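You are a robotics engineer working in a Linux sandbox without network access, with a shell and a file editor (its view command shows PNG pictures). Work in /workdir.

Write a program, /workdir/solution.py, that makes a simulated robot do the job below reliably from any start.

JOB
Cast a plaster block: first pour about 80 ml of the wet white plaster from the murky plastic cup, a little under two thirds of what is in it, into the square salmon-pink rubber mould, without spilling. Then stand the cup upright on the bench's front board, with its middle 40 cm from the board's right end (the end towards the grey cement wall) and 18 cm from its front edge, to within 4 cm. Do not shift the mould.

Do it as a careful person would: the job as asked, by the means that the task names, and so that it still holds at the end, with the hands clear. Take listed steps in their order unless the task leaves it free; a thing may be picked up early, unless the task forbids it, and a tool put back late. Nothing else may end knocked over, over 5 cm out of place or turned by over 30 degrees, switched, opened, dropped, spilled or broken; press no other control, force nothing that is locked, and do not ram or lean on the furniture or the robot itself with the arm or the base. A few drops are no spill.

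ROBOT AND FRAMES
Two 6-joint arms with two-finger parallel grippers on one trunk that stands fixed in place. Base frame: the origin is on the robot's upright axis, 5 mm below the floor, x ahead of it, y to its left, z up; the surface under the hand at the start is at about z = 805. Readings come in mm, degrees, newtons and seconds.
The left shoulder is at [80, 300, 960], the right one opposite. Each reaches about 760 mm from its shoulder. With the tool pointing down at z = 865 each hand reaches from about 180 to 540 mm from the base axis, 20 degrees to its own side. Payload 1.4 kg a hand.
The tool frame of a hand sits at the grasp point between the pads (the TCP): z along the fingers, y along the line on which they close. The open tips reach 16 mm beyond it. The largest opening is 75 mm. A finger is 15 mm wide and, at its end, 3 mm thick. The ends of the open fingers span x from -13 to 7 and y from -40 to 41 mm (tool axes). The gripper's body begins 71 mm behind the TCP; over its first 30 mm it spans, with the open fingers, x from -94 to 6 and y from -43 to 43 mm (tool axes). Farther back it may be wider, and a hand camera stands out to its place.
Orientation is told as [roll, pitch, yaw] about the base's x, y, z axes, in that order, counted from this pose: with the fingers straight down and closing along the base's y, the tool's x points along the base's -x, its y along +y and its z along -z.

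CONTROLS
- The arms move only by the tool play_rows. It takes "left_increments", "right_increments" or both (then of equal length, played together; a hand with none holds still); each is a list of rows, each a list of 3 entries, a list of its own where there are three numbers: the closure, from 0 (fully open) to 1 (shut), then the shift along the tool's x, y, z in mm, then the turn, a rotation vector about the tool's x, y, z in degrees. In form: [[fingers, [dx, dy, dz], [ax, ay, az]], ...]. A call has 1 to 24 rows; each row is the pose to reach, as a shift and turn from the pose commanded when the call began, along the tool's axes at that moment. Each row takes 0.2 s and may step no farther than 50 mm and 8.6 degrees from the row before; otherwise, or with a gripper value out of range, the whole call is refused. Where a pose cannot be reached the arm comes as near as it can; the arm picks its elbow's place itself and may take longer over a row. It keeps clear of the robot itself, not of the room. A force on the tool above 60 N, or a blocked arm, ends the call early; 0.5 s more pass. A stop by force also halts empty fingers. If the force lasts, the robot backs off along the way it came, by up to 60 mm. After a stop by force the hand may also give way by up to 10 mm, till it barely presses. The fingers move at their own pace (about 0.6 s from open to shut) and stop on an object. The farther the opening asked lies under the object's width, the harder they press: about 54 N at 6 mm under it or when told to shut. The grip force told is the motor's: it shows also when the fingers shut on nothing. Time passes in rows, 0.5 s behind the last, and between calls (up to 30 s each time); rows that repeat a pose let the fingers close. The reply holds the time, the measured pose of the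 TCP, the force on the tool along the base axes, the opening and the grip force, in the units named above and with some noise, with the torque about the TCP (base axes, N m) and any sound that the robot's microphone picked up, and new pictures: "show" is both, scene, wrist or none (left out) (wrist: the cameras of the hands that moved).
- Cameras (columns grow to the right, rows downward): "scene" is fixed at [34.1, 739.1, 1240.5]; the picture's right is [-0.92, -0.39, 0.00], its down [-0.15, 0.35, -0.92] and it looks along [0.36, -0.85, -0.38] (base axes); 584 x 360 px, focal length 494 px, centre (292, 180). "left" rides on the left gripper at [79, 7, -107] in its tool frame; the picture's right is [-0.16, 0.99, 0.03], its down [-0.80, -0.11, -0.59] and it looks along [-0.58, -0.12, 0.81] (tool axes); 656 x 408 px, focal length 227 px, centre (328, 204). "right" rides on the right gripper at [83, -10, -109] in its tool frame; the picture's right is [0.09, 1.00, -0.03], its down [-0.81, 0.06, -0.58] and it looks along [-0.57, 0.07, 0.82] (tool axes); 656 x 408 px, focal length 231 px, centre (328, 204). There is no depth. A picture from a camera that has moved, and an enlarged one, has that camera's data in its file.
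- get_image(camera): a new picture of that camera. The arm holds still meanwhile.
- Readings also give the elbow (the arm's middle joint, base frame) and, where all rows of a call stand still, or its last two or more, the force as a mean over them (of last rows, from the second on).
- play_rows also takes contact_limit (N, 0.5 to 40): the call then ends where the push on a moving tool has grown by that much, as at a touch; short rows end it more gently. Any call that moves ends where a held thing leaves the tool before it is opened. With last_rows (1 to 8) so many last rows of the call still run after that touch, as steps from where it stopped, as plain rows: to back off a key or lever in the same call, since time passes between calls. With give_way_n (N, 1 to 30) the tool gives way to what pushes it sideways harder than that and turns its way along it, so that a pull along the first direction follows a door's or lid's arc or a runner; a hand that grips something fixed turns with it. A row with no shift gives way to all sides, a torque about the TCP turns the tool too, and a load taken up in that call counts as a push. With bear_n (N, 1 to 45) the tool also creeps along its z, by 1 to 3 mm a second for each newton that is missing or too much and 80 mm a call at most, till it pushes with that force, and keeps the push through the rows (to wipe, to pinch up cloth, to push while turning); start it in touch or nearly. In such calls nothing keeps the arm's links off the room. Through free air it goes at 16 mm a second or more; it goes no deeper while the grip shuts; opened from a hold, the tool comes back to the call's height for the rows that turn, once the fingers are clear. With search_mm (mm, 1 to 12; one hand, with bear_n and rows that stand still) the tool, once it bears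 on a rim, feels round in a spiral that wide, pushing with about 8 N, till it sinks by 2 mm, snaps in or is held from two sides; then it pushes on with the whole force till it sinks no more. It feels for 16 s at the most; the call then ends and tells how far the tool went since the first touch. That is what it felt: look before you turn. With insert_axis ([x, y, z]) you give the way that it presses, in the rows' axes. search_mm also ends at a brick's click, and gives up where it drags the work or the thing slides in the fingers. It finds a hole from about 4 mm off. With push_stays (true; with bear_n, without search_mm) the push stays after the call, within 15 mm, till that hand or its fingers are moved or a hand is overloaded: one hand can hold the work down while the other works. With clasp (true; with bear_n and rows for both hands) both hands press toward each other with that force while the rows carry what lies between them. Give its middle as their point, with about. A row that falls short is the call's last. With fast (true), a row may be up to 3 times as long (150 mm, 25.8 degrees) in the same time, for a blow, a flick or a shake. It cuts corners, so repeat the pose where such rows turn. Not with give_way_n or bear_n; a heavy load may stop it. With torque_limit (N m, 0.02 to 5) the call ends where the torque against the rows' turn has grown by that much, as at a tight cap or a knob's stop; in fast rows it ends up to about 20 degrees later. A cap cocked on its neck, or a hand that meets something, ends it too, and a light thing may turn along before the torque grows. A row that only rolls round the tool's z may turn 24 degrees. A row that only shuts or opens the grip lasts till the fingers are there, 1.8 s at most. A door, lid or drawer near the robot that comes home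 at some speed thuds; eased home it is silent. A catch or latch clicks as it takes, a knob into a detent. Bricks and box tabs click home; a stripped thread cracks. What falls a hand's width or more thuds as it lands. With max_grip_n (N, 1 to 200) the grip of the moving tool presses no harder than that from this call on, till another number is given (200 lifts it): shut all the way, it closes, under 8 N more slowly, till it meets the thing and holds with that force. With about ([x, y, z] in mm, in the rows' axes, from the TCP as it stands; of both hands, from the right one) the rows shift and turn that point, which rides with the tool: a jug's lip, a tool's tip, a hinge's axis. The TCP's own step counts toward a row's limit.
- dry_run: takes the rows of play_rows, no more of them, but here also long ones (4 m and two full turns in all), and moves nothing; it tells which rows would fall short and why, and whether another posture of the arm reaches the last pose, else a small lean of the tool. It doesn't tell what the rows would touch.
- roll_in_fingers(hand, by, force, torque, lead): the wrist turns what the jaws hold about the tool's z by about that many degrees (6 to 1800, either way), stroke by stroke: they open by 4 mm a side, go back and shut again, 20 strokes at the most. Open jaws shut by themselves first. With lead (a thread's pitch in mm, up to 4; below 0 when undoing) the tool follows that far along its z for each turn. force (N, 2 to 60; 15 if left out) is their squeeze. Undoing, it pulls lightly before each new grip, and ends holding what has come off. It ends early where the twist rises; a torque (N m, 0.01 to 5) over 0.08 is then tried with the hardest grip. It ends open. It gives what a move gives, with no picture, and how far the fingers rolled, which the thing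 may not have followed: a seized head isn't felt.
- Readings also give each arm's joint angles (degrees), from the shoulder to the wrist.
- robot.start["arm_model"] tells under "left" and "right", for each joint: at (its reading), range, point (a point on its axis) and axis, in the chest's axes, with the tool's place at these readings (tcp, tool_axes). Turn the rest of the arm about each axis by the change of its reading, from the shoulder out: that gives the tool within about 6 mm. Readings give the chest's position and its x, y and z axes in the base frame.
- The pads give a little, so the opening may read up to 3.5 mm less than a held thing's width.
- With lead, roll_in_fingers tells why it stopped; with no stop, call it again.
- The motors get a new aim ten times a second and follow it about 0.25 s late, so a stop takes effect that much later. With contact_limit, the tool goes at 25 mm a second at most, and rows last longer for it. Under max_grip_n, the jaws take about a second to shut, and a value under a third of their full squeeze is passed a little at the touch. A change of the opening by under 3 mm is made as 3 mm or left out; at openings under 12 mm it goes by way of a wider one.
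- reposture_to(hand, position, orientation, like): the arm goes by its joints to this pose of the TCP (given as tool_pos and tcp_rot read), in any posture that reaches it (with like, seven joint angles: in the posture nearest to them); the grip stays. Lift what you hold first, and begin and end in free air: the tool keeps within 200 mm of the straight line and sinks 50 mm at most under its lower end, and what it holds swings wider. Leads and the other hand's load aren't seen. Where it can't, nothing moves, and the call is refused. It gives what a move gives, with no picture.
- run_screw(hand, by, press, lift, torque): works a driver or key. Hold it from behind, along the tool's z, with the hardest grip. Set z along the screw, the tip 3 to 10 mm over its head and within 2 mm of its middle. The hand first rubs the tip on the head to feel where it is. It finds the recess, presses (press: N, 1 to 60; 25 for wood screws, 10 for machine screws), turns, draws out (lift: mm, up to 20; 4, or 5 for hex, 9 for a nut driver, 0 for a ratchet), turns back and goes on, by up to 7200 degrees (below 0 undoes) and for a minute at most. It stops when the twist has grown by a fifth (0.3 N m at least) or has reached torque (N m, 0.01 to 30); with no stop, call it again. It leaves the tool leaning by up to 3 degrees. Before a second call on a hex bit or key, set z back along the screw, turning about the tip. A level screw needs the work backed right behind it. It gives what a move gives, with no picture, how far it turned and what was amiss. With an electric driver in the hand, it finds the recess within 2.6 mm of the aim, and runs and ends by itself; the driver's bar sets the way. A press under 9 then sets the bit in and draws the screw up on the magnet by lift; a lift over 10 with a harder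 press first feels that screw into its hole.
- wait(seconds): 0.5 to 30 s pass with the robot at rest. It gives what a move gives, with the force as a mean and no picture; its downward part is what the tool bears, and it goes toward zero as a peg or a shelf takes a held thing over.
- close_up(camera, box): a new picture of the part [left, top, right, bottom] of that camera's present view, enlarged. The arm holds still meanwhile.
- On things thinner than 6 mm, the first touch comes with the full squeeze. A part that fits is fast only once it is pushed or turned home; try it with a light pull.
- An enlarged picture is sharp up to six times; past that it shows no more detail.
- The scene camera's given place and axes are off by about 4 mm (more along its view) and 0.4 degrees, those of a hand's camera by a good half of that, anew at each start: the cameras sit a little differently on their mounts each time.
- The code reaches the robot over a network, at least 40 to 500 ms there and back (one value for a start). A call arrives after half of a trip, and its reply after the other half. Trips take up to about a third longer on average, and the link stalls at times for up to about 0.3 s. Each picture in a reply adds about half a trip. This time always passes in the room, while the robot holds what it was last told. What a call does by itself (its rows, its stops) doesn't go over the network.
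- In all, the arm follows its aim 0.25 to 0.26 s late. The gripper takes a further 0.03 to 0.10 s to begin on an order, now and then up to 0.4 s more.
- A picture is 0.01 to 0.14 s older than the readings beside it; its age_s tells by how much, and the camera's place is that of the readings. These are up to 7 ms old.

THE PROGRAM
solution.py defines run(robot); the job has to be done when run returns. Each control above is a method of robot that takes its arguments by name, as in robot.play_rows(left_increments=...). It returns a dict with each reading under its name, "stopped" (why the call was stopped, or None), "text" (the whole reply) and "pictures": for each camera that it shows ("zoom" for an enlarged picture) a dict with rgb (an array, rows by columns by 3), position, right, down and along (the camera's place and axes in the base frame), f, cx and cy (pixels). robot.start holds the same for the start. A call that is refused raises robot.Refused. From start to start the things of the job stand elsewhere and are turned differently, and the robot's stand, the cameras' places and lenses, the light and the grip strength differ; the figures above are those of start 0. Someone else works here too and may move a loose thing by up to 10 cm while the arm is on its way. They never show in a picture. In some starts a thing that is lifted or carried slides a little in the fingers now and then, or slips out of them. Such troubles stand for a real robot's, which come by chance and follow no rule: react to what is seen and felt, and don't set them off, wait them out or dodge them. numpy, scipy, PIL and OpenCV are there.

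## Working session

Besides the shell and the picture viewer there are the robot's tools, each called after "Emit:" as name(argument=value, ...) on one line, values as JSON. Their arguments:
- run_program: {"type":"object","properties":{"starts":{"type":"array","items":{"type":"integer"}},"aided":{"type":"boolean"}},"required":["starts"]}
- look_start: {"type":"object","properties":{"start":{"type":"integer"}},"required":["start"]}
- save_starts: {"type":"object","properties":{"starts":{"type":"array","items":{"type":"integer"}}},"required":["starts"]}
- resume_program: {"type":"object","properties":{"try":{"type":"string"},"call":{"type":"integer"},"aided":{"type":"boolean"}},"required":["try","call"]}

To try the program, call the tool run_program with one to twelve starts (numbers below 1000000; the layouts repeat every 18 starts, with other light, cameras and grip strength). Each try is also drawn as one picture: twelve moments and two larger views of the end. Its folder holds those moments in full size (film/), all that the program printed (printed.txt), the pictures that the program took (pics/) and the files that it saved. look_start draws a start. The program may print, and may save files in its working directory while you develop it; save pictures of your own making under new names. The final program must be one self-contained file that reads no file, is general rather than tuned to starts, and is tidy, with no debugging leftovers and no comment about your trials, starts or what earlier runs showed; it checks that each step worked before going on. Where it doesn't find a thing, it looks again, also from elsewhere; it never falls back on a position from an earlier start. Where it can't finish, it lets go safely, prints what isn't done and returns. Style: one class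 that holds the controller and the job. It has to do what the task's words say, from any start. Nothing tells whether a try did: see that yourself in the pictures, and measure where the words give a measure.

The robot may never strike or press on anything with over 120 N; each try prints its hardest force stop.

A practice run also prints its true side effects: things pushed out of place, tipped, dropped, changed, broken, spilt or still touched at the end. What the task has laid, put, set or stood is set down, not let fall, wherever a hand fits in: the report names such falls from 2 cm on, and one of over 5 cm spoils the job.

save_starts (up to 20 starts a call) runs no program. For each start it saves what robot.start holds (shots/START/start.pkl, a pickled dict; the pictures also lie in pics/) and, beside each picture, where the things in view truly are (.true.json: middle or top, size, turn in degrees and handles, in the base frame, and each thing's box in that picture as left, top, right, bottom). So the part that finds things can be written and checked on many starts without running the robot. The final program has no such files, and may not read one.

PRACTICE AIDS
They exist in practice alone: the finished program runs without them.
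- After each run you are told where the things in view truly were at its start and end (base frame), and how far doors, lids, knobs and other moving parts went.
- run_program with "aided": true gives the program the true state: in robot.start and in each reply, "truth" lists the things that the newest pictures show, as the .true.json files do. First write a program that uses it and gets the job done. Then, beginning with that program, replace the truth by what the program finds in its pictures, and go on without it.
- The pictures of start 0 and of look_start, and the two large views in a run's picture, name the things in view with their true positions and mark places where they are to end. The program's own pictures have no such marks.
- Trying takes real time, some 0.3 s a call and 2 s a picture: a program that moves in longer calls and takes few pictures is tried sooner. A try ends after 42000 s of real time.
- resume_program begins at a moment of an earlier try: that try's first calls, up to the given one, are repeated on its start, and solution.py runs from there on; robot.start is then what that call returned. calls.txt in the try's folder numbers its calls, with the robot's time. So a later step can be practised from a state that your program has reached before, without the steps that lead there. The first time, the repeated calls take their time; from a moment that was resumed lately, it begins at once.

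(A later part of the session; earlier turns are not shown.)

View /tmp/m_scene0.png

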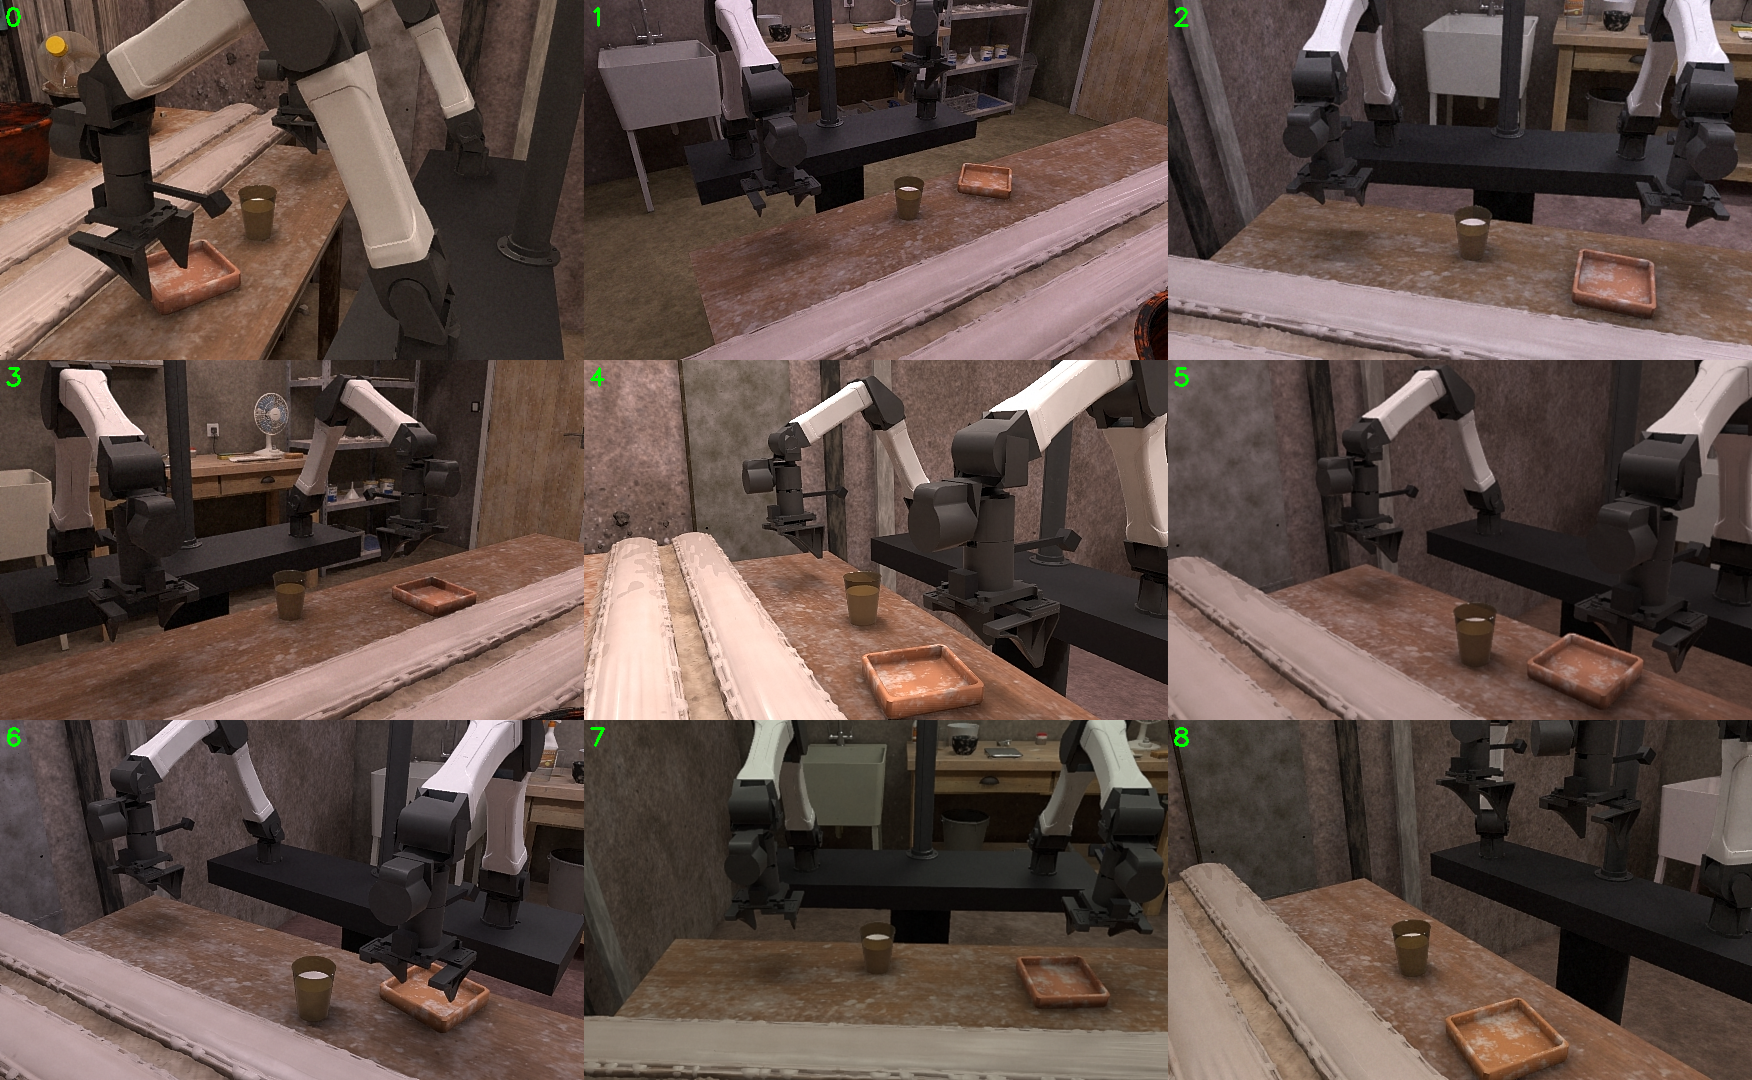

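View /tmp/m_scene1.png

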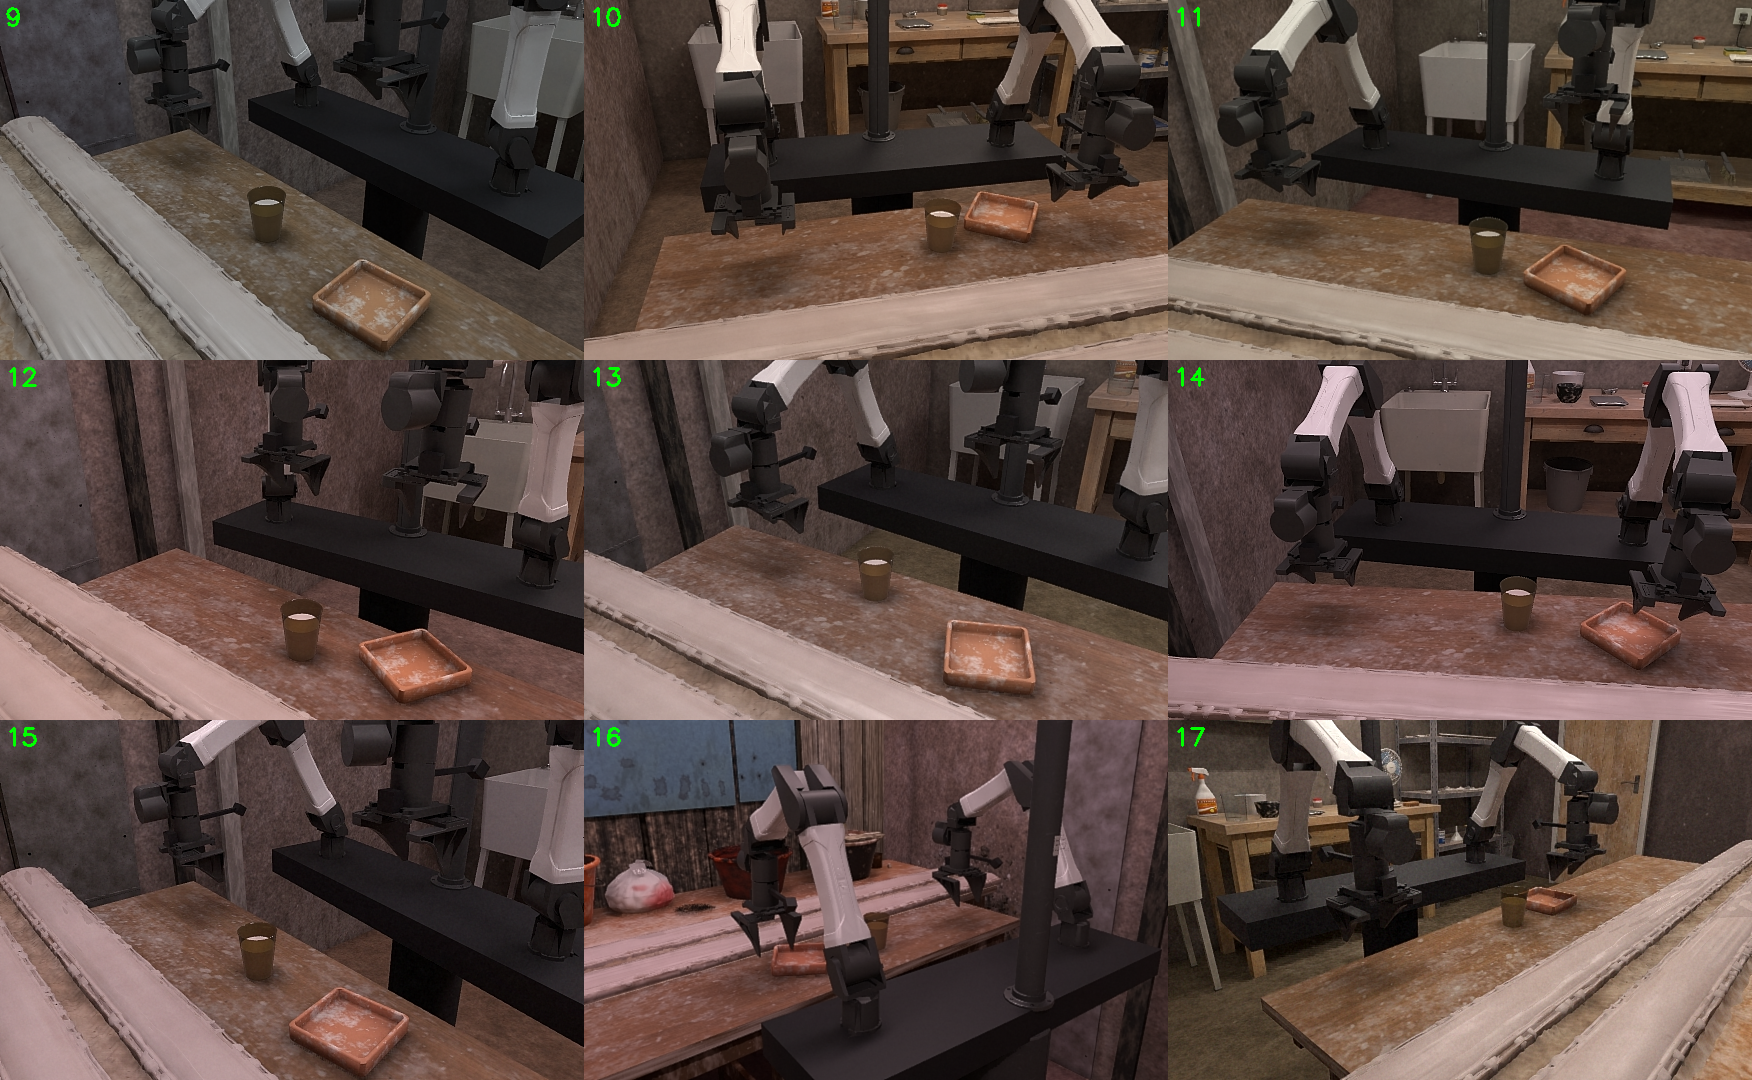

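View /tmp/m_left0.png

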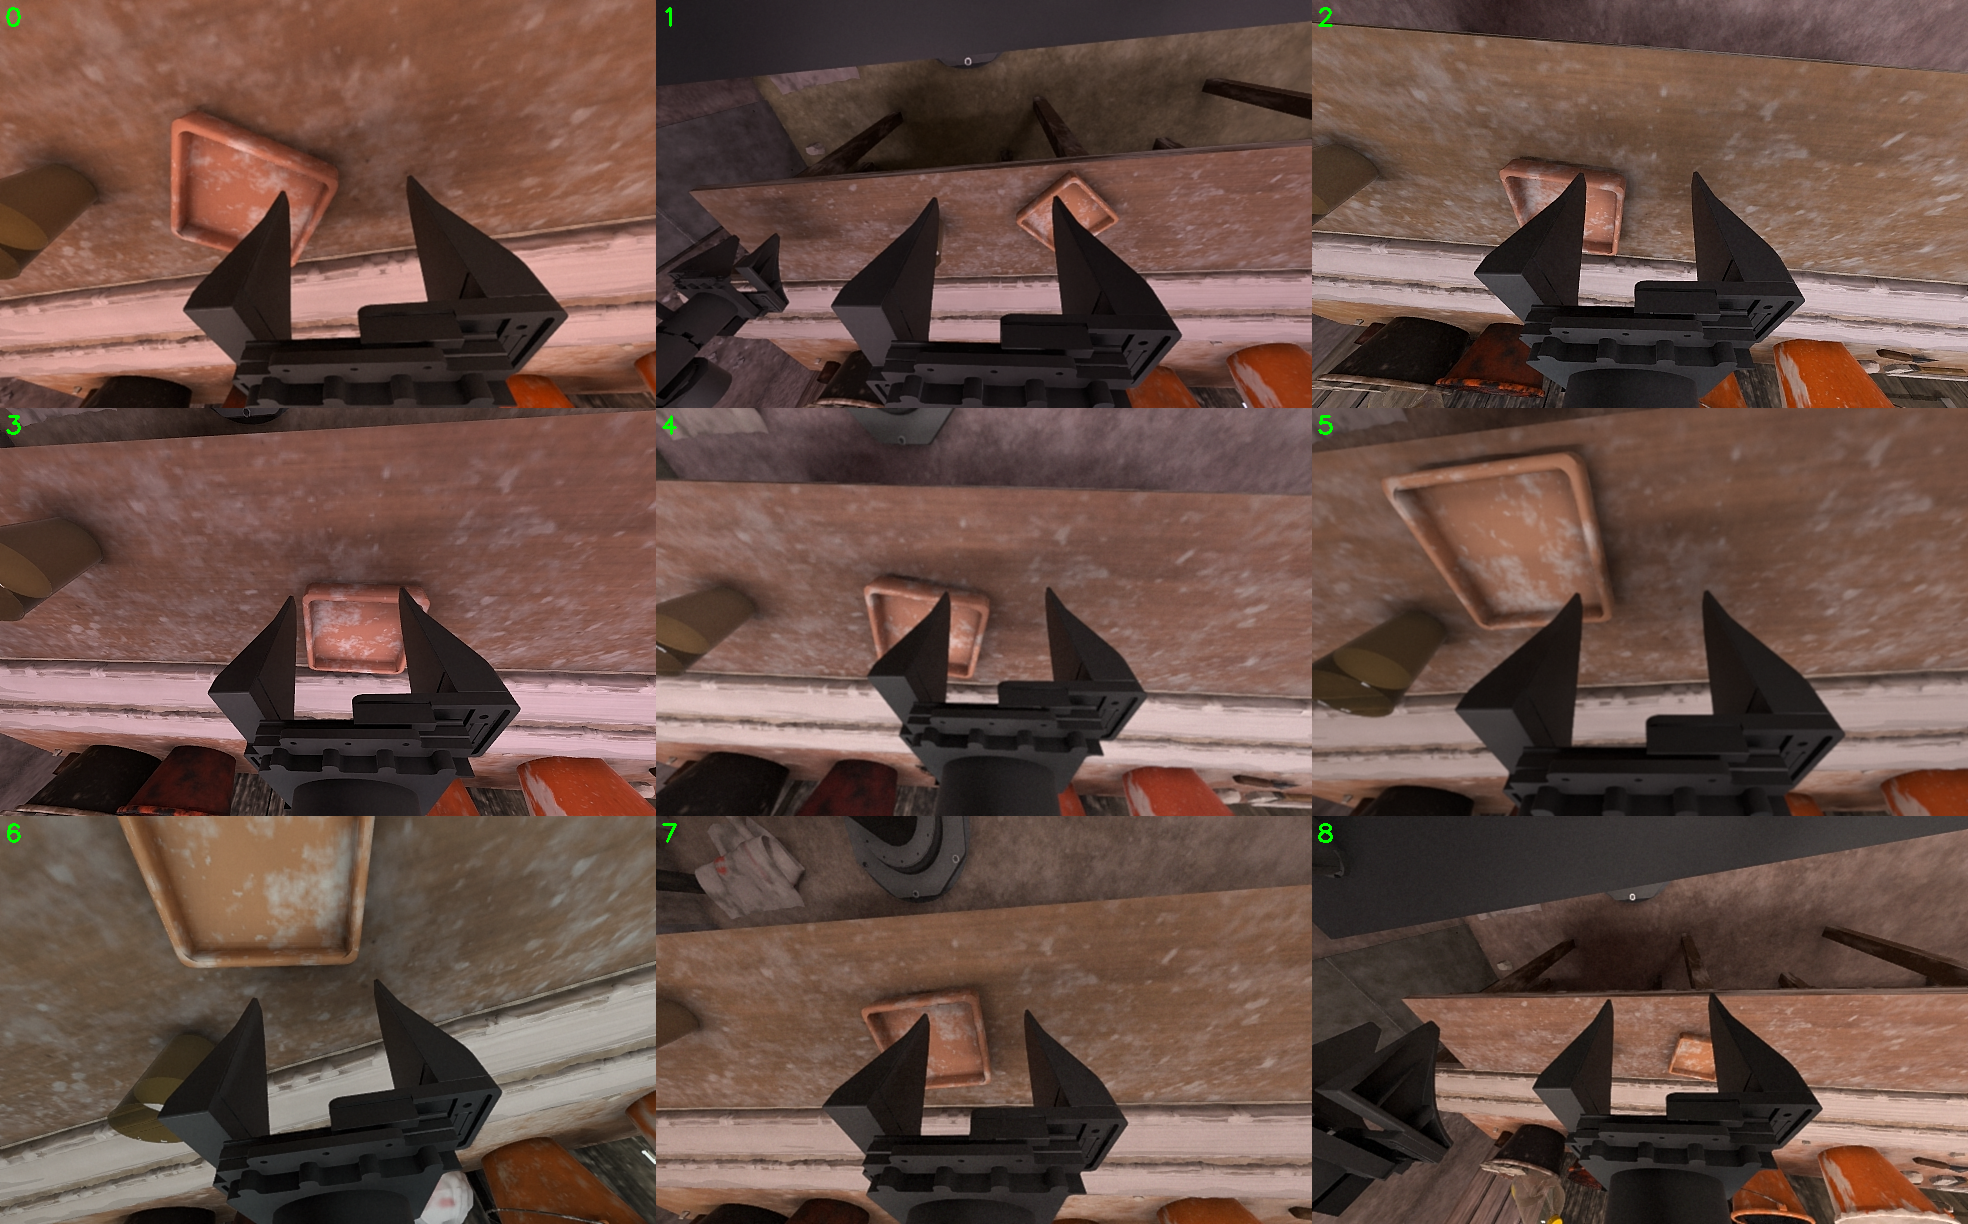

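View /tmp/m_right0.png

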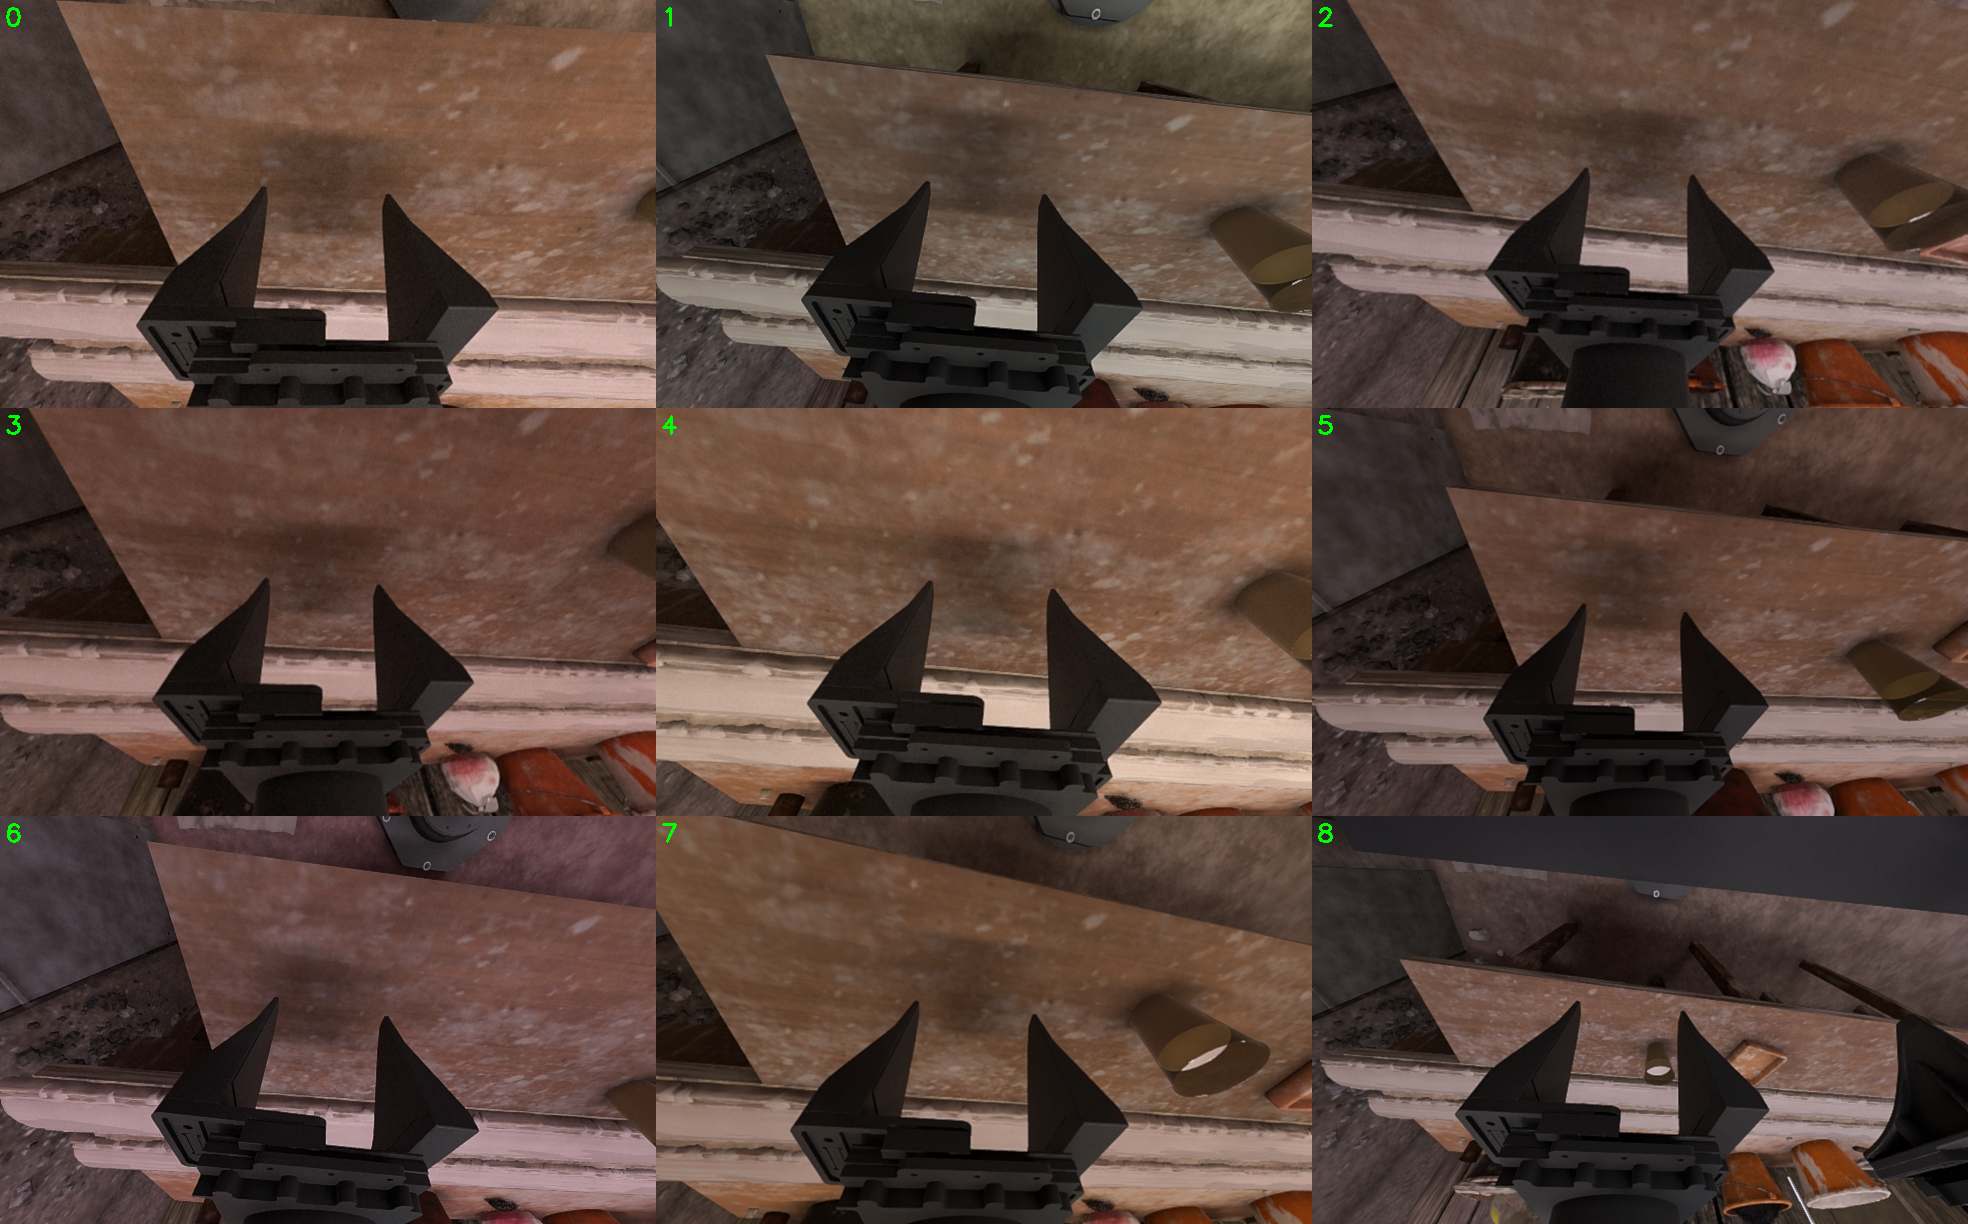

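Emit:
save_starts(starts=[18,19,20,21,22,23,24,25,26,27,28,29,30,31,32,33,34,35])

```text
shots/18: start.pkl, pics/000_scene.true.json, pics/000_right.true.json, pics/000_left.true.json
shots/19: start.pkl, pics/000_scene.true.json, pics/000_right.true.json, pics/000_left.true.json
shots/20: start.pkl, pics/000_scene.true.json, pics/000_right.true.json, pics/000_left.true.json
shots/21: start.pkl, pics/000_scene.true.json, pics/000_right.true.json, pics/000_left.true.json
shots/22: start.pkl, pics/000_scene.true.json, pics/000_right.true.json, pics/000_left.true.json
shots/23: start.pkl, pics/000_scene.true.json, pics/000_right.true.json, pics/000_left.true.json
shots/24: start.pkl, pics/000_scene.true.json, pics/000_right.true.json, pics/000_left.true.json
shots/25: start.pkl, pics/000_scene.true.json, pics/000_right.true.json, pics/000_left.true.json
shots/26: start.pkl, pics/000_scene.true.json, pics/000_right.true.json, pics/000_left.true.json
shots/27: start.pkl, pics/000_scene.true.json, pics/000_right.true.json, pics/000_left.true.json
shots/28: start.pkl, pics/000_scene.true.json, pics/000_right.true.json, pics/000_left.true.json
shots/29: start.pkl, pics/000_scene.true.json, pics/000_right.true.json, pics/000_left.true.json
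shots/30: start.pkl, pics/000_scene.true.json, pics/000_right.true.json, pics/000_left.true.json
shots/31: start.pkl, pics/000_scene.true.json, pics/000_right.true.json, pics/000_left.true.json
shots/32: start.pkl, pics/000_scene.true.json, pics/000_right.true.json, pics/000_left.true.json
shots/33: start.pkl, pics/000_scene.true.json, pics/000_right.true.json, pics/000_left.true.json
shots/34: start.pkl, pics/000_scene.true.json, pics/000_right.true.json, pics/000_left.true.json
shots/35: start.pkl, pics/000_scene.true.json, pics/000_right.true.json, pics/000_left.true.json
```

```bash
mkdir -p /workdir/dev; cd /workdir; cat > dev/util.py <<'EOF'
import json,pickle,numpy as np
from scipy.spatial.transform import Rotation as Rot
R0=np.diag([-1.,1,-1])
def rpy2R(r): return Rot.from_euler('xyz',r,degrees=True).as_matrix()@R0
def load(s):
    T={}
    for c in ['scene','left','right']:
        for t in json.load(open(f'/workdir/shots/{s}/pics/000_{c}.true.json'))['things']: T[t['name']]=t
    return pickle.load(open(f'/workdir/shots/{s}/start.pkl','rb')),T
EOF
cd dev; python3 -c "
from util import *
np.set_printoptions(precision=2,suppress=True,linewidth=200)
for s in range(36):
    d,T=load(s)
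    c=T.get('murky plastic cup');m=T.get('square block mould');b=T.get('right of the front board')
    p=d['pictures']['left'];R=rpy2R(d['left_tcp_rot'])
    print(s,c['centre'],c['size'],m['centre'],m['size'][0],b['top'],b['yaw'],(R.T@(p['position']-d['left_tool_pos'])).round(0),R.T@p['along'],p['f'],d['pictures']['scene']['position'].round(0),d['pictures']['scene']['f'])
"
```

```text
0 [398.0, 25.0, 847.0] [69.0, 67.0, 85.0] [434.0, 204.0, 819.0] 130.0 [433.0, -204.0, 805.0] -86.0 [  78.    7. -106.] [-0.58 -0.12  0.81] 226.7 [  34.  739. 1240.] 494.5
1 [445.0, -17.0, 837.0] [69.0, 67.0, 85.0] [424.0, 237.0, 809.0] 130.0 [476.0, -211.0, 795.0] -89.0 [  84.    4. -110.] [-0.56 -0.06  0.82] 230.1 [1119. -466. 1327.] 409.0
2 [422.0, -48.0, 840.0] [69.0, 67.0, 85.0] [492.0, 201.0, 811.0] 130.0 [413.0, -250.0, 797.0] -96.0 [  79.    8. -107.] [-0.65 -0.05  0.76] 200.6 [1186.   11. 1353.] 494.5
3 [362.0, 24.0, 840.0] [69.0, 67.0, 85.0] [493.0, 315.0, 812.0] 130.0 [413.0, -226.0, 798.0] -93.0 [  83.    4. -107.] [-0.6  -0.12  0.79] 210.3 [1085. -539. 1206.] 494.5
4 [424.0, -27.0, 852.0] [69.0, 67.0, 85.0] [478.0, 215.0, 823.0] 130.0 [409.0, -291.0, 809.0] -96.0 [  85.    7. -109.] [-0.61 -0.11  0.79] 196.6 [ 837.  690. 1143.] 485.2
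5 [473.0, 54.0, 844.0] [69.0, 67.0, 85.0] [389.0, 205.0, 816.0] 130.0 [467.0, -182.0, 802.0] -87.0 [  79.    2. -107.] [-0.58 -0.04  0.81] 228.6 [ 985.  563. 1221.] 494.5
6 [473.0, 148.0, 851.0] [69.0, 67.0, 85.0] [323.0, 284.0, 822.0] 130.0 [437.0, -166.0, 808.0] -84.0 [  79.    8. -108.] [-0.63 -0.03  0.78] 228.5 [1007.  531. 1292.] 494.5
7 [415.0, -101.0, 838.0] [69.0, 67.0, 85.0] [464.0, 239.0, 809.0] 130.0 [462.0, -279.0, 795.0] -90.0 [  80.   12. -105.] [-0.54 -0.04  0.84] 185.2 [1230.  -63. 1353.] 494.5
8 [505.0, -52.0, 836.0] [69.0, 67.0, 85.0] [534.0, 203.0, 808.0] 130.0 [471.0, -277.0, 794.0] -94.0 [  84.    4. -107.] [-0.63 -0.12  0.77] 189.8 [ 961.  590. 1249.] 494.5
9 [464.0, 72.0, 840.0] [69.0, 67.0, 85.0] [456.0, 324.0, 811.0] 130.0 [461.0, -196.0, 797.0] -88.0 [  85.   13. -107.] [-0.68 -0.05  0.73] 220.5 [ 904.  692. 1321.] 494.5
10 [404.0, 30.0, 850.0] [69.0, 67.0, 85.0] [346.0, 181.0, 822.0] 130.0 [403.0, -223.0, 808.0] -89.0 [  85.   14. -109.] [-0.64 -0.06  0.77] 212.5 [1131. -230. 1344.] 481.4
11 [420.0, 118.0, 837.0] [69.0, 67.0, 85.0] [419.0, 274.0, 808.0] 130.0 [445.0, -224.0, 794.0] -85.0 [  81.    5. -106.] [-0.55 -0.09  0.83] 233.3 [1152.  329. 1301.] 494.5
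12 [424.0, 15.0, 834.0] [69.0, 67.0, 85.0] [362.0, 186.0, 805.0] 130.0 [389.0, -239.0, 792.0] -94.0 [  77.    7. -106.] [-0.64 -0.13  0.76] 214.5 [1009.  410. 1278.] 494.5
13 [398.0, -75.0, 838.0] [69.0, 67.0, 85.0] [447.0, 176.0, 809.0] 130.0 [467.0, -247.0, 795.0] -84.0 [  81.    4. -108.] [-0.55 -0.04  0.84] 194.5 [1037.  391. 1321.] 494.5
14 [376.0, 57.0, 851.0] [69.0, 67.0, 85.0] [385.0, 262.0, 823.0] 130.0 [431.0, -193.0, 809.0] -84.0 [  80.    3. -105.] [-0.64 -0.05  0.77] 214.2 [1163.   97. 1361.] 494.5
15 [454.0, 6.0, 837.0] [69.0, 67.0, 85.0] [427.0, 227.0, 809.0] 130.0 [482.0, -196.0, 795.0] -83.0 [  84.    9. -110.] [-0.64 -0.02  0.77] 199.1 [ 820.  674. 1272.] 494.5
16 [428.0, 2.0, 844.0] [69.0, 67.0, 85.0] [446.0, 214.0, 816.0] 130.0 [464.0, -195.0, 802.0] -85.0 [  86.    6. -110.] [-0.57 -0.05  0.82] 209.9 [-553.  710. 1299.] 494.5
17 [418.0, 82.0, 840.0] [69.0, 67.0, 85.0] [382.0, 252.0, 811.0] 130.0 [481.0, -197.0, 797.0] -85.0 [  78.   14. -106.] [-0.6  -0.01  0.8 ] 226.0 [1040. -637. 1160.] 421.4
18 [398.0, 25.0, 847.0] [69.0, 67.0, 85.0] [434.0, 204.0, 819.0] 130.0 [433.0, -204.0, 805.0] -86.0 [  79.    7. -106.] [-0.54 -0.07  0.84] 193.4 [ 934. -700. 1198.] 405.2
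19 [445.0, -17.0, 837.0] [69.0, 67.0, 85.0] [424.0, 237.0, 809.0] 130.0 [476.0, -211.0, 795.0] -89.0 [  75.   12. -106.] [-0.55 -0.09  0.83] 221.6 [1100.  424. 1310.] 494.5
20 [422.0, -48.0, 840.0] [69.0, 67.0, 85.0] [492.0, 201.0, 811.0] 130.0 [413.0, -250.0, 797.0] -96.0 [  85.    6. -111.] [-0.55 -0.11  0.82] 217.6 [1138. -487. 1202.] 494.5
21 [362.0, 24.0, 840.0] [69.0, 67.0, 85.0] [493.0, 315.0, 812.0] 130.0 [413.0, -226.0, 798.0] -93.0 [  84.   14. -109.] [-0.56 -0.02  0.83] 200.8 [ 954.  640. 1258.] 494.5
22 [424.0, -27.0, 852.0] [69.0, 67.0, 85.0] [478.0, 215.0, 823.0] 130.0 [409.0, -291.0, 809.0] -96.0 [  86.   14. -108.] [-0.62 -0.01  0.78] 210.2 [ 999.  528. 1246.] 494.5
23 [473.0, 54.0, 844.0] [69.0, 67.0, 85.0] [389.0, 205.0, 816.0] 130.0 [467.0, -182.0, 802.0] -87.0 [  85.   10. -108.] [-0.56 -0.04  0.82] 224.1 [1081. -501. 1276.] 402.0
24 [473.0, 148.0, 851.0] [69.0, 67.0, 85.0] [323.0, 284.0, 822.0] 130.0 [437.0, -166.0, 808.0] -84.0 [  86.    6. -111.] [-0.54 -0.04  0.84] 192.9 [  35. -863. 1161.] 494.5
25 [415.0, -101.0, 838.0] [69.0, 67.0, 85.0] [464.0, 239.0, 809.0] 130.0 [462.0, -279.0, 795.0] -90.0 [  85.    9. -106.] [-0.65 -0.13  0.75] 207.0 [1153.  315. 1305.] 494.5
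26 [505.0, -52.0, 836.0] [69.0, 67.0, 85.0] [534.0, 204.0, 808.0] 130.0 [471.0, -277.0, 794.0] -94.0 [  84.   10. -108.] [-0.63 -0.09  0.77] 204.0 [ 852.  655. 1279.] 494.5
27 [464.0, 72.0, 840.0] [69.0, 67.0, 85.0] [456.0, 324.0, 811.0] 130.0 [461.0, -196.0, 797.0] -88.0 [  78.    3. -106.] [-0.62 -0.09  0.78] 206.4 [ 923.  656. 1361.] 494.5
28 [404.0, 30.0, 850.0] [69.0, 67.0, 85.0] [346.0, 181.0, 822.0] 130.0 [403.0, -223.0, 808.0] -89.0 [  83.    6. -108.] [-0.65 -0.11  0.75] 187.8 [1065. -409. 1366.] 427.4
29 [420.0, 118.0, 837.0] [69.0, 67.0, 85.0] [419.0, 274.0, 808.0] 130.0 [445.0, -224.0, 794.0] -85.0 [  87.   13. -108.] [-0.63 -0.02  0.77] 215.3 [1095.  467. 1239.] 494.5
30 [424.0, 15.0, 834.0] [69.0, 67.0, 85.0] [362.0, 186.0, 805.0] 130.0 [389.0, -239.0, 792.0] -94.0 [  78.    6. -108.] [-0.67 -0.11  0.74] 225.3 [ 774.  633. 1290.] 494.5
31 [398.0, -75.0, 838.0] [69.0, 67.0, 85.0] [447.0, 176.0, 809.0] 130.0 [467.0, -247.0, 795.0] -84.0 [  78.    4. -108.] [-0.54 -0.04  0.84] 203.7 [1128. -565. 1140.] 494.5
32 [376.0, 57.0, 851.0] [69.0, 67.0, 85.0] [385.0, 262.0, 823.0] 130.0 [431.0, -193.0, 809.0] -84.0 [  79.    8. -109.] [-0.54 -0.06  0.84] 191.8 [1128. -338. 1326.] 431.6
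33 [454.0, 6.0, 837.0] [69.0, 67.0, 85.0] [427.0, 227.0, 809.0] 130.0 [482.0, -196.0, 795.0] -83.0 [  78.   11. -109.] [-0.64 -0.01  0.77] 189.0 [ 991.  563. 1226.] 494.5
34 [428.0, 2.0, 844.0] [69.0, 67.0, 85.0] [446.0, 214.0, 816.0] 130.0 [464.0, -195.0, 802.0] -85.0 [  78.    5. -106.] [-0.57 -0.09  0.81] 225.9 [1187. -160. 1346.] 494.5
35 [418.0, 82.0, 840.0] [69.0, 67.0, 85.0] [382.0, 252.0, 811.0] 130.0 [481.0, -197.0, 797.0] -85.0 [  80.    9. -106.] [-0.64 -0.    0.77] 231.1 [1057. -544. 1317.] 380.8
```

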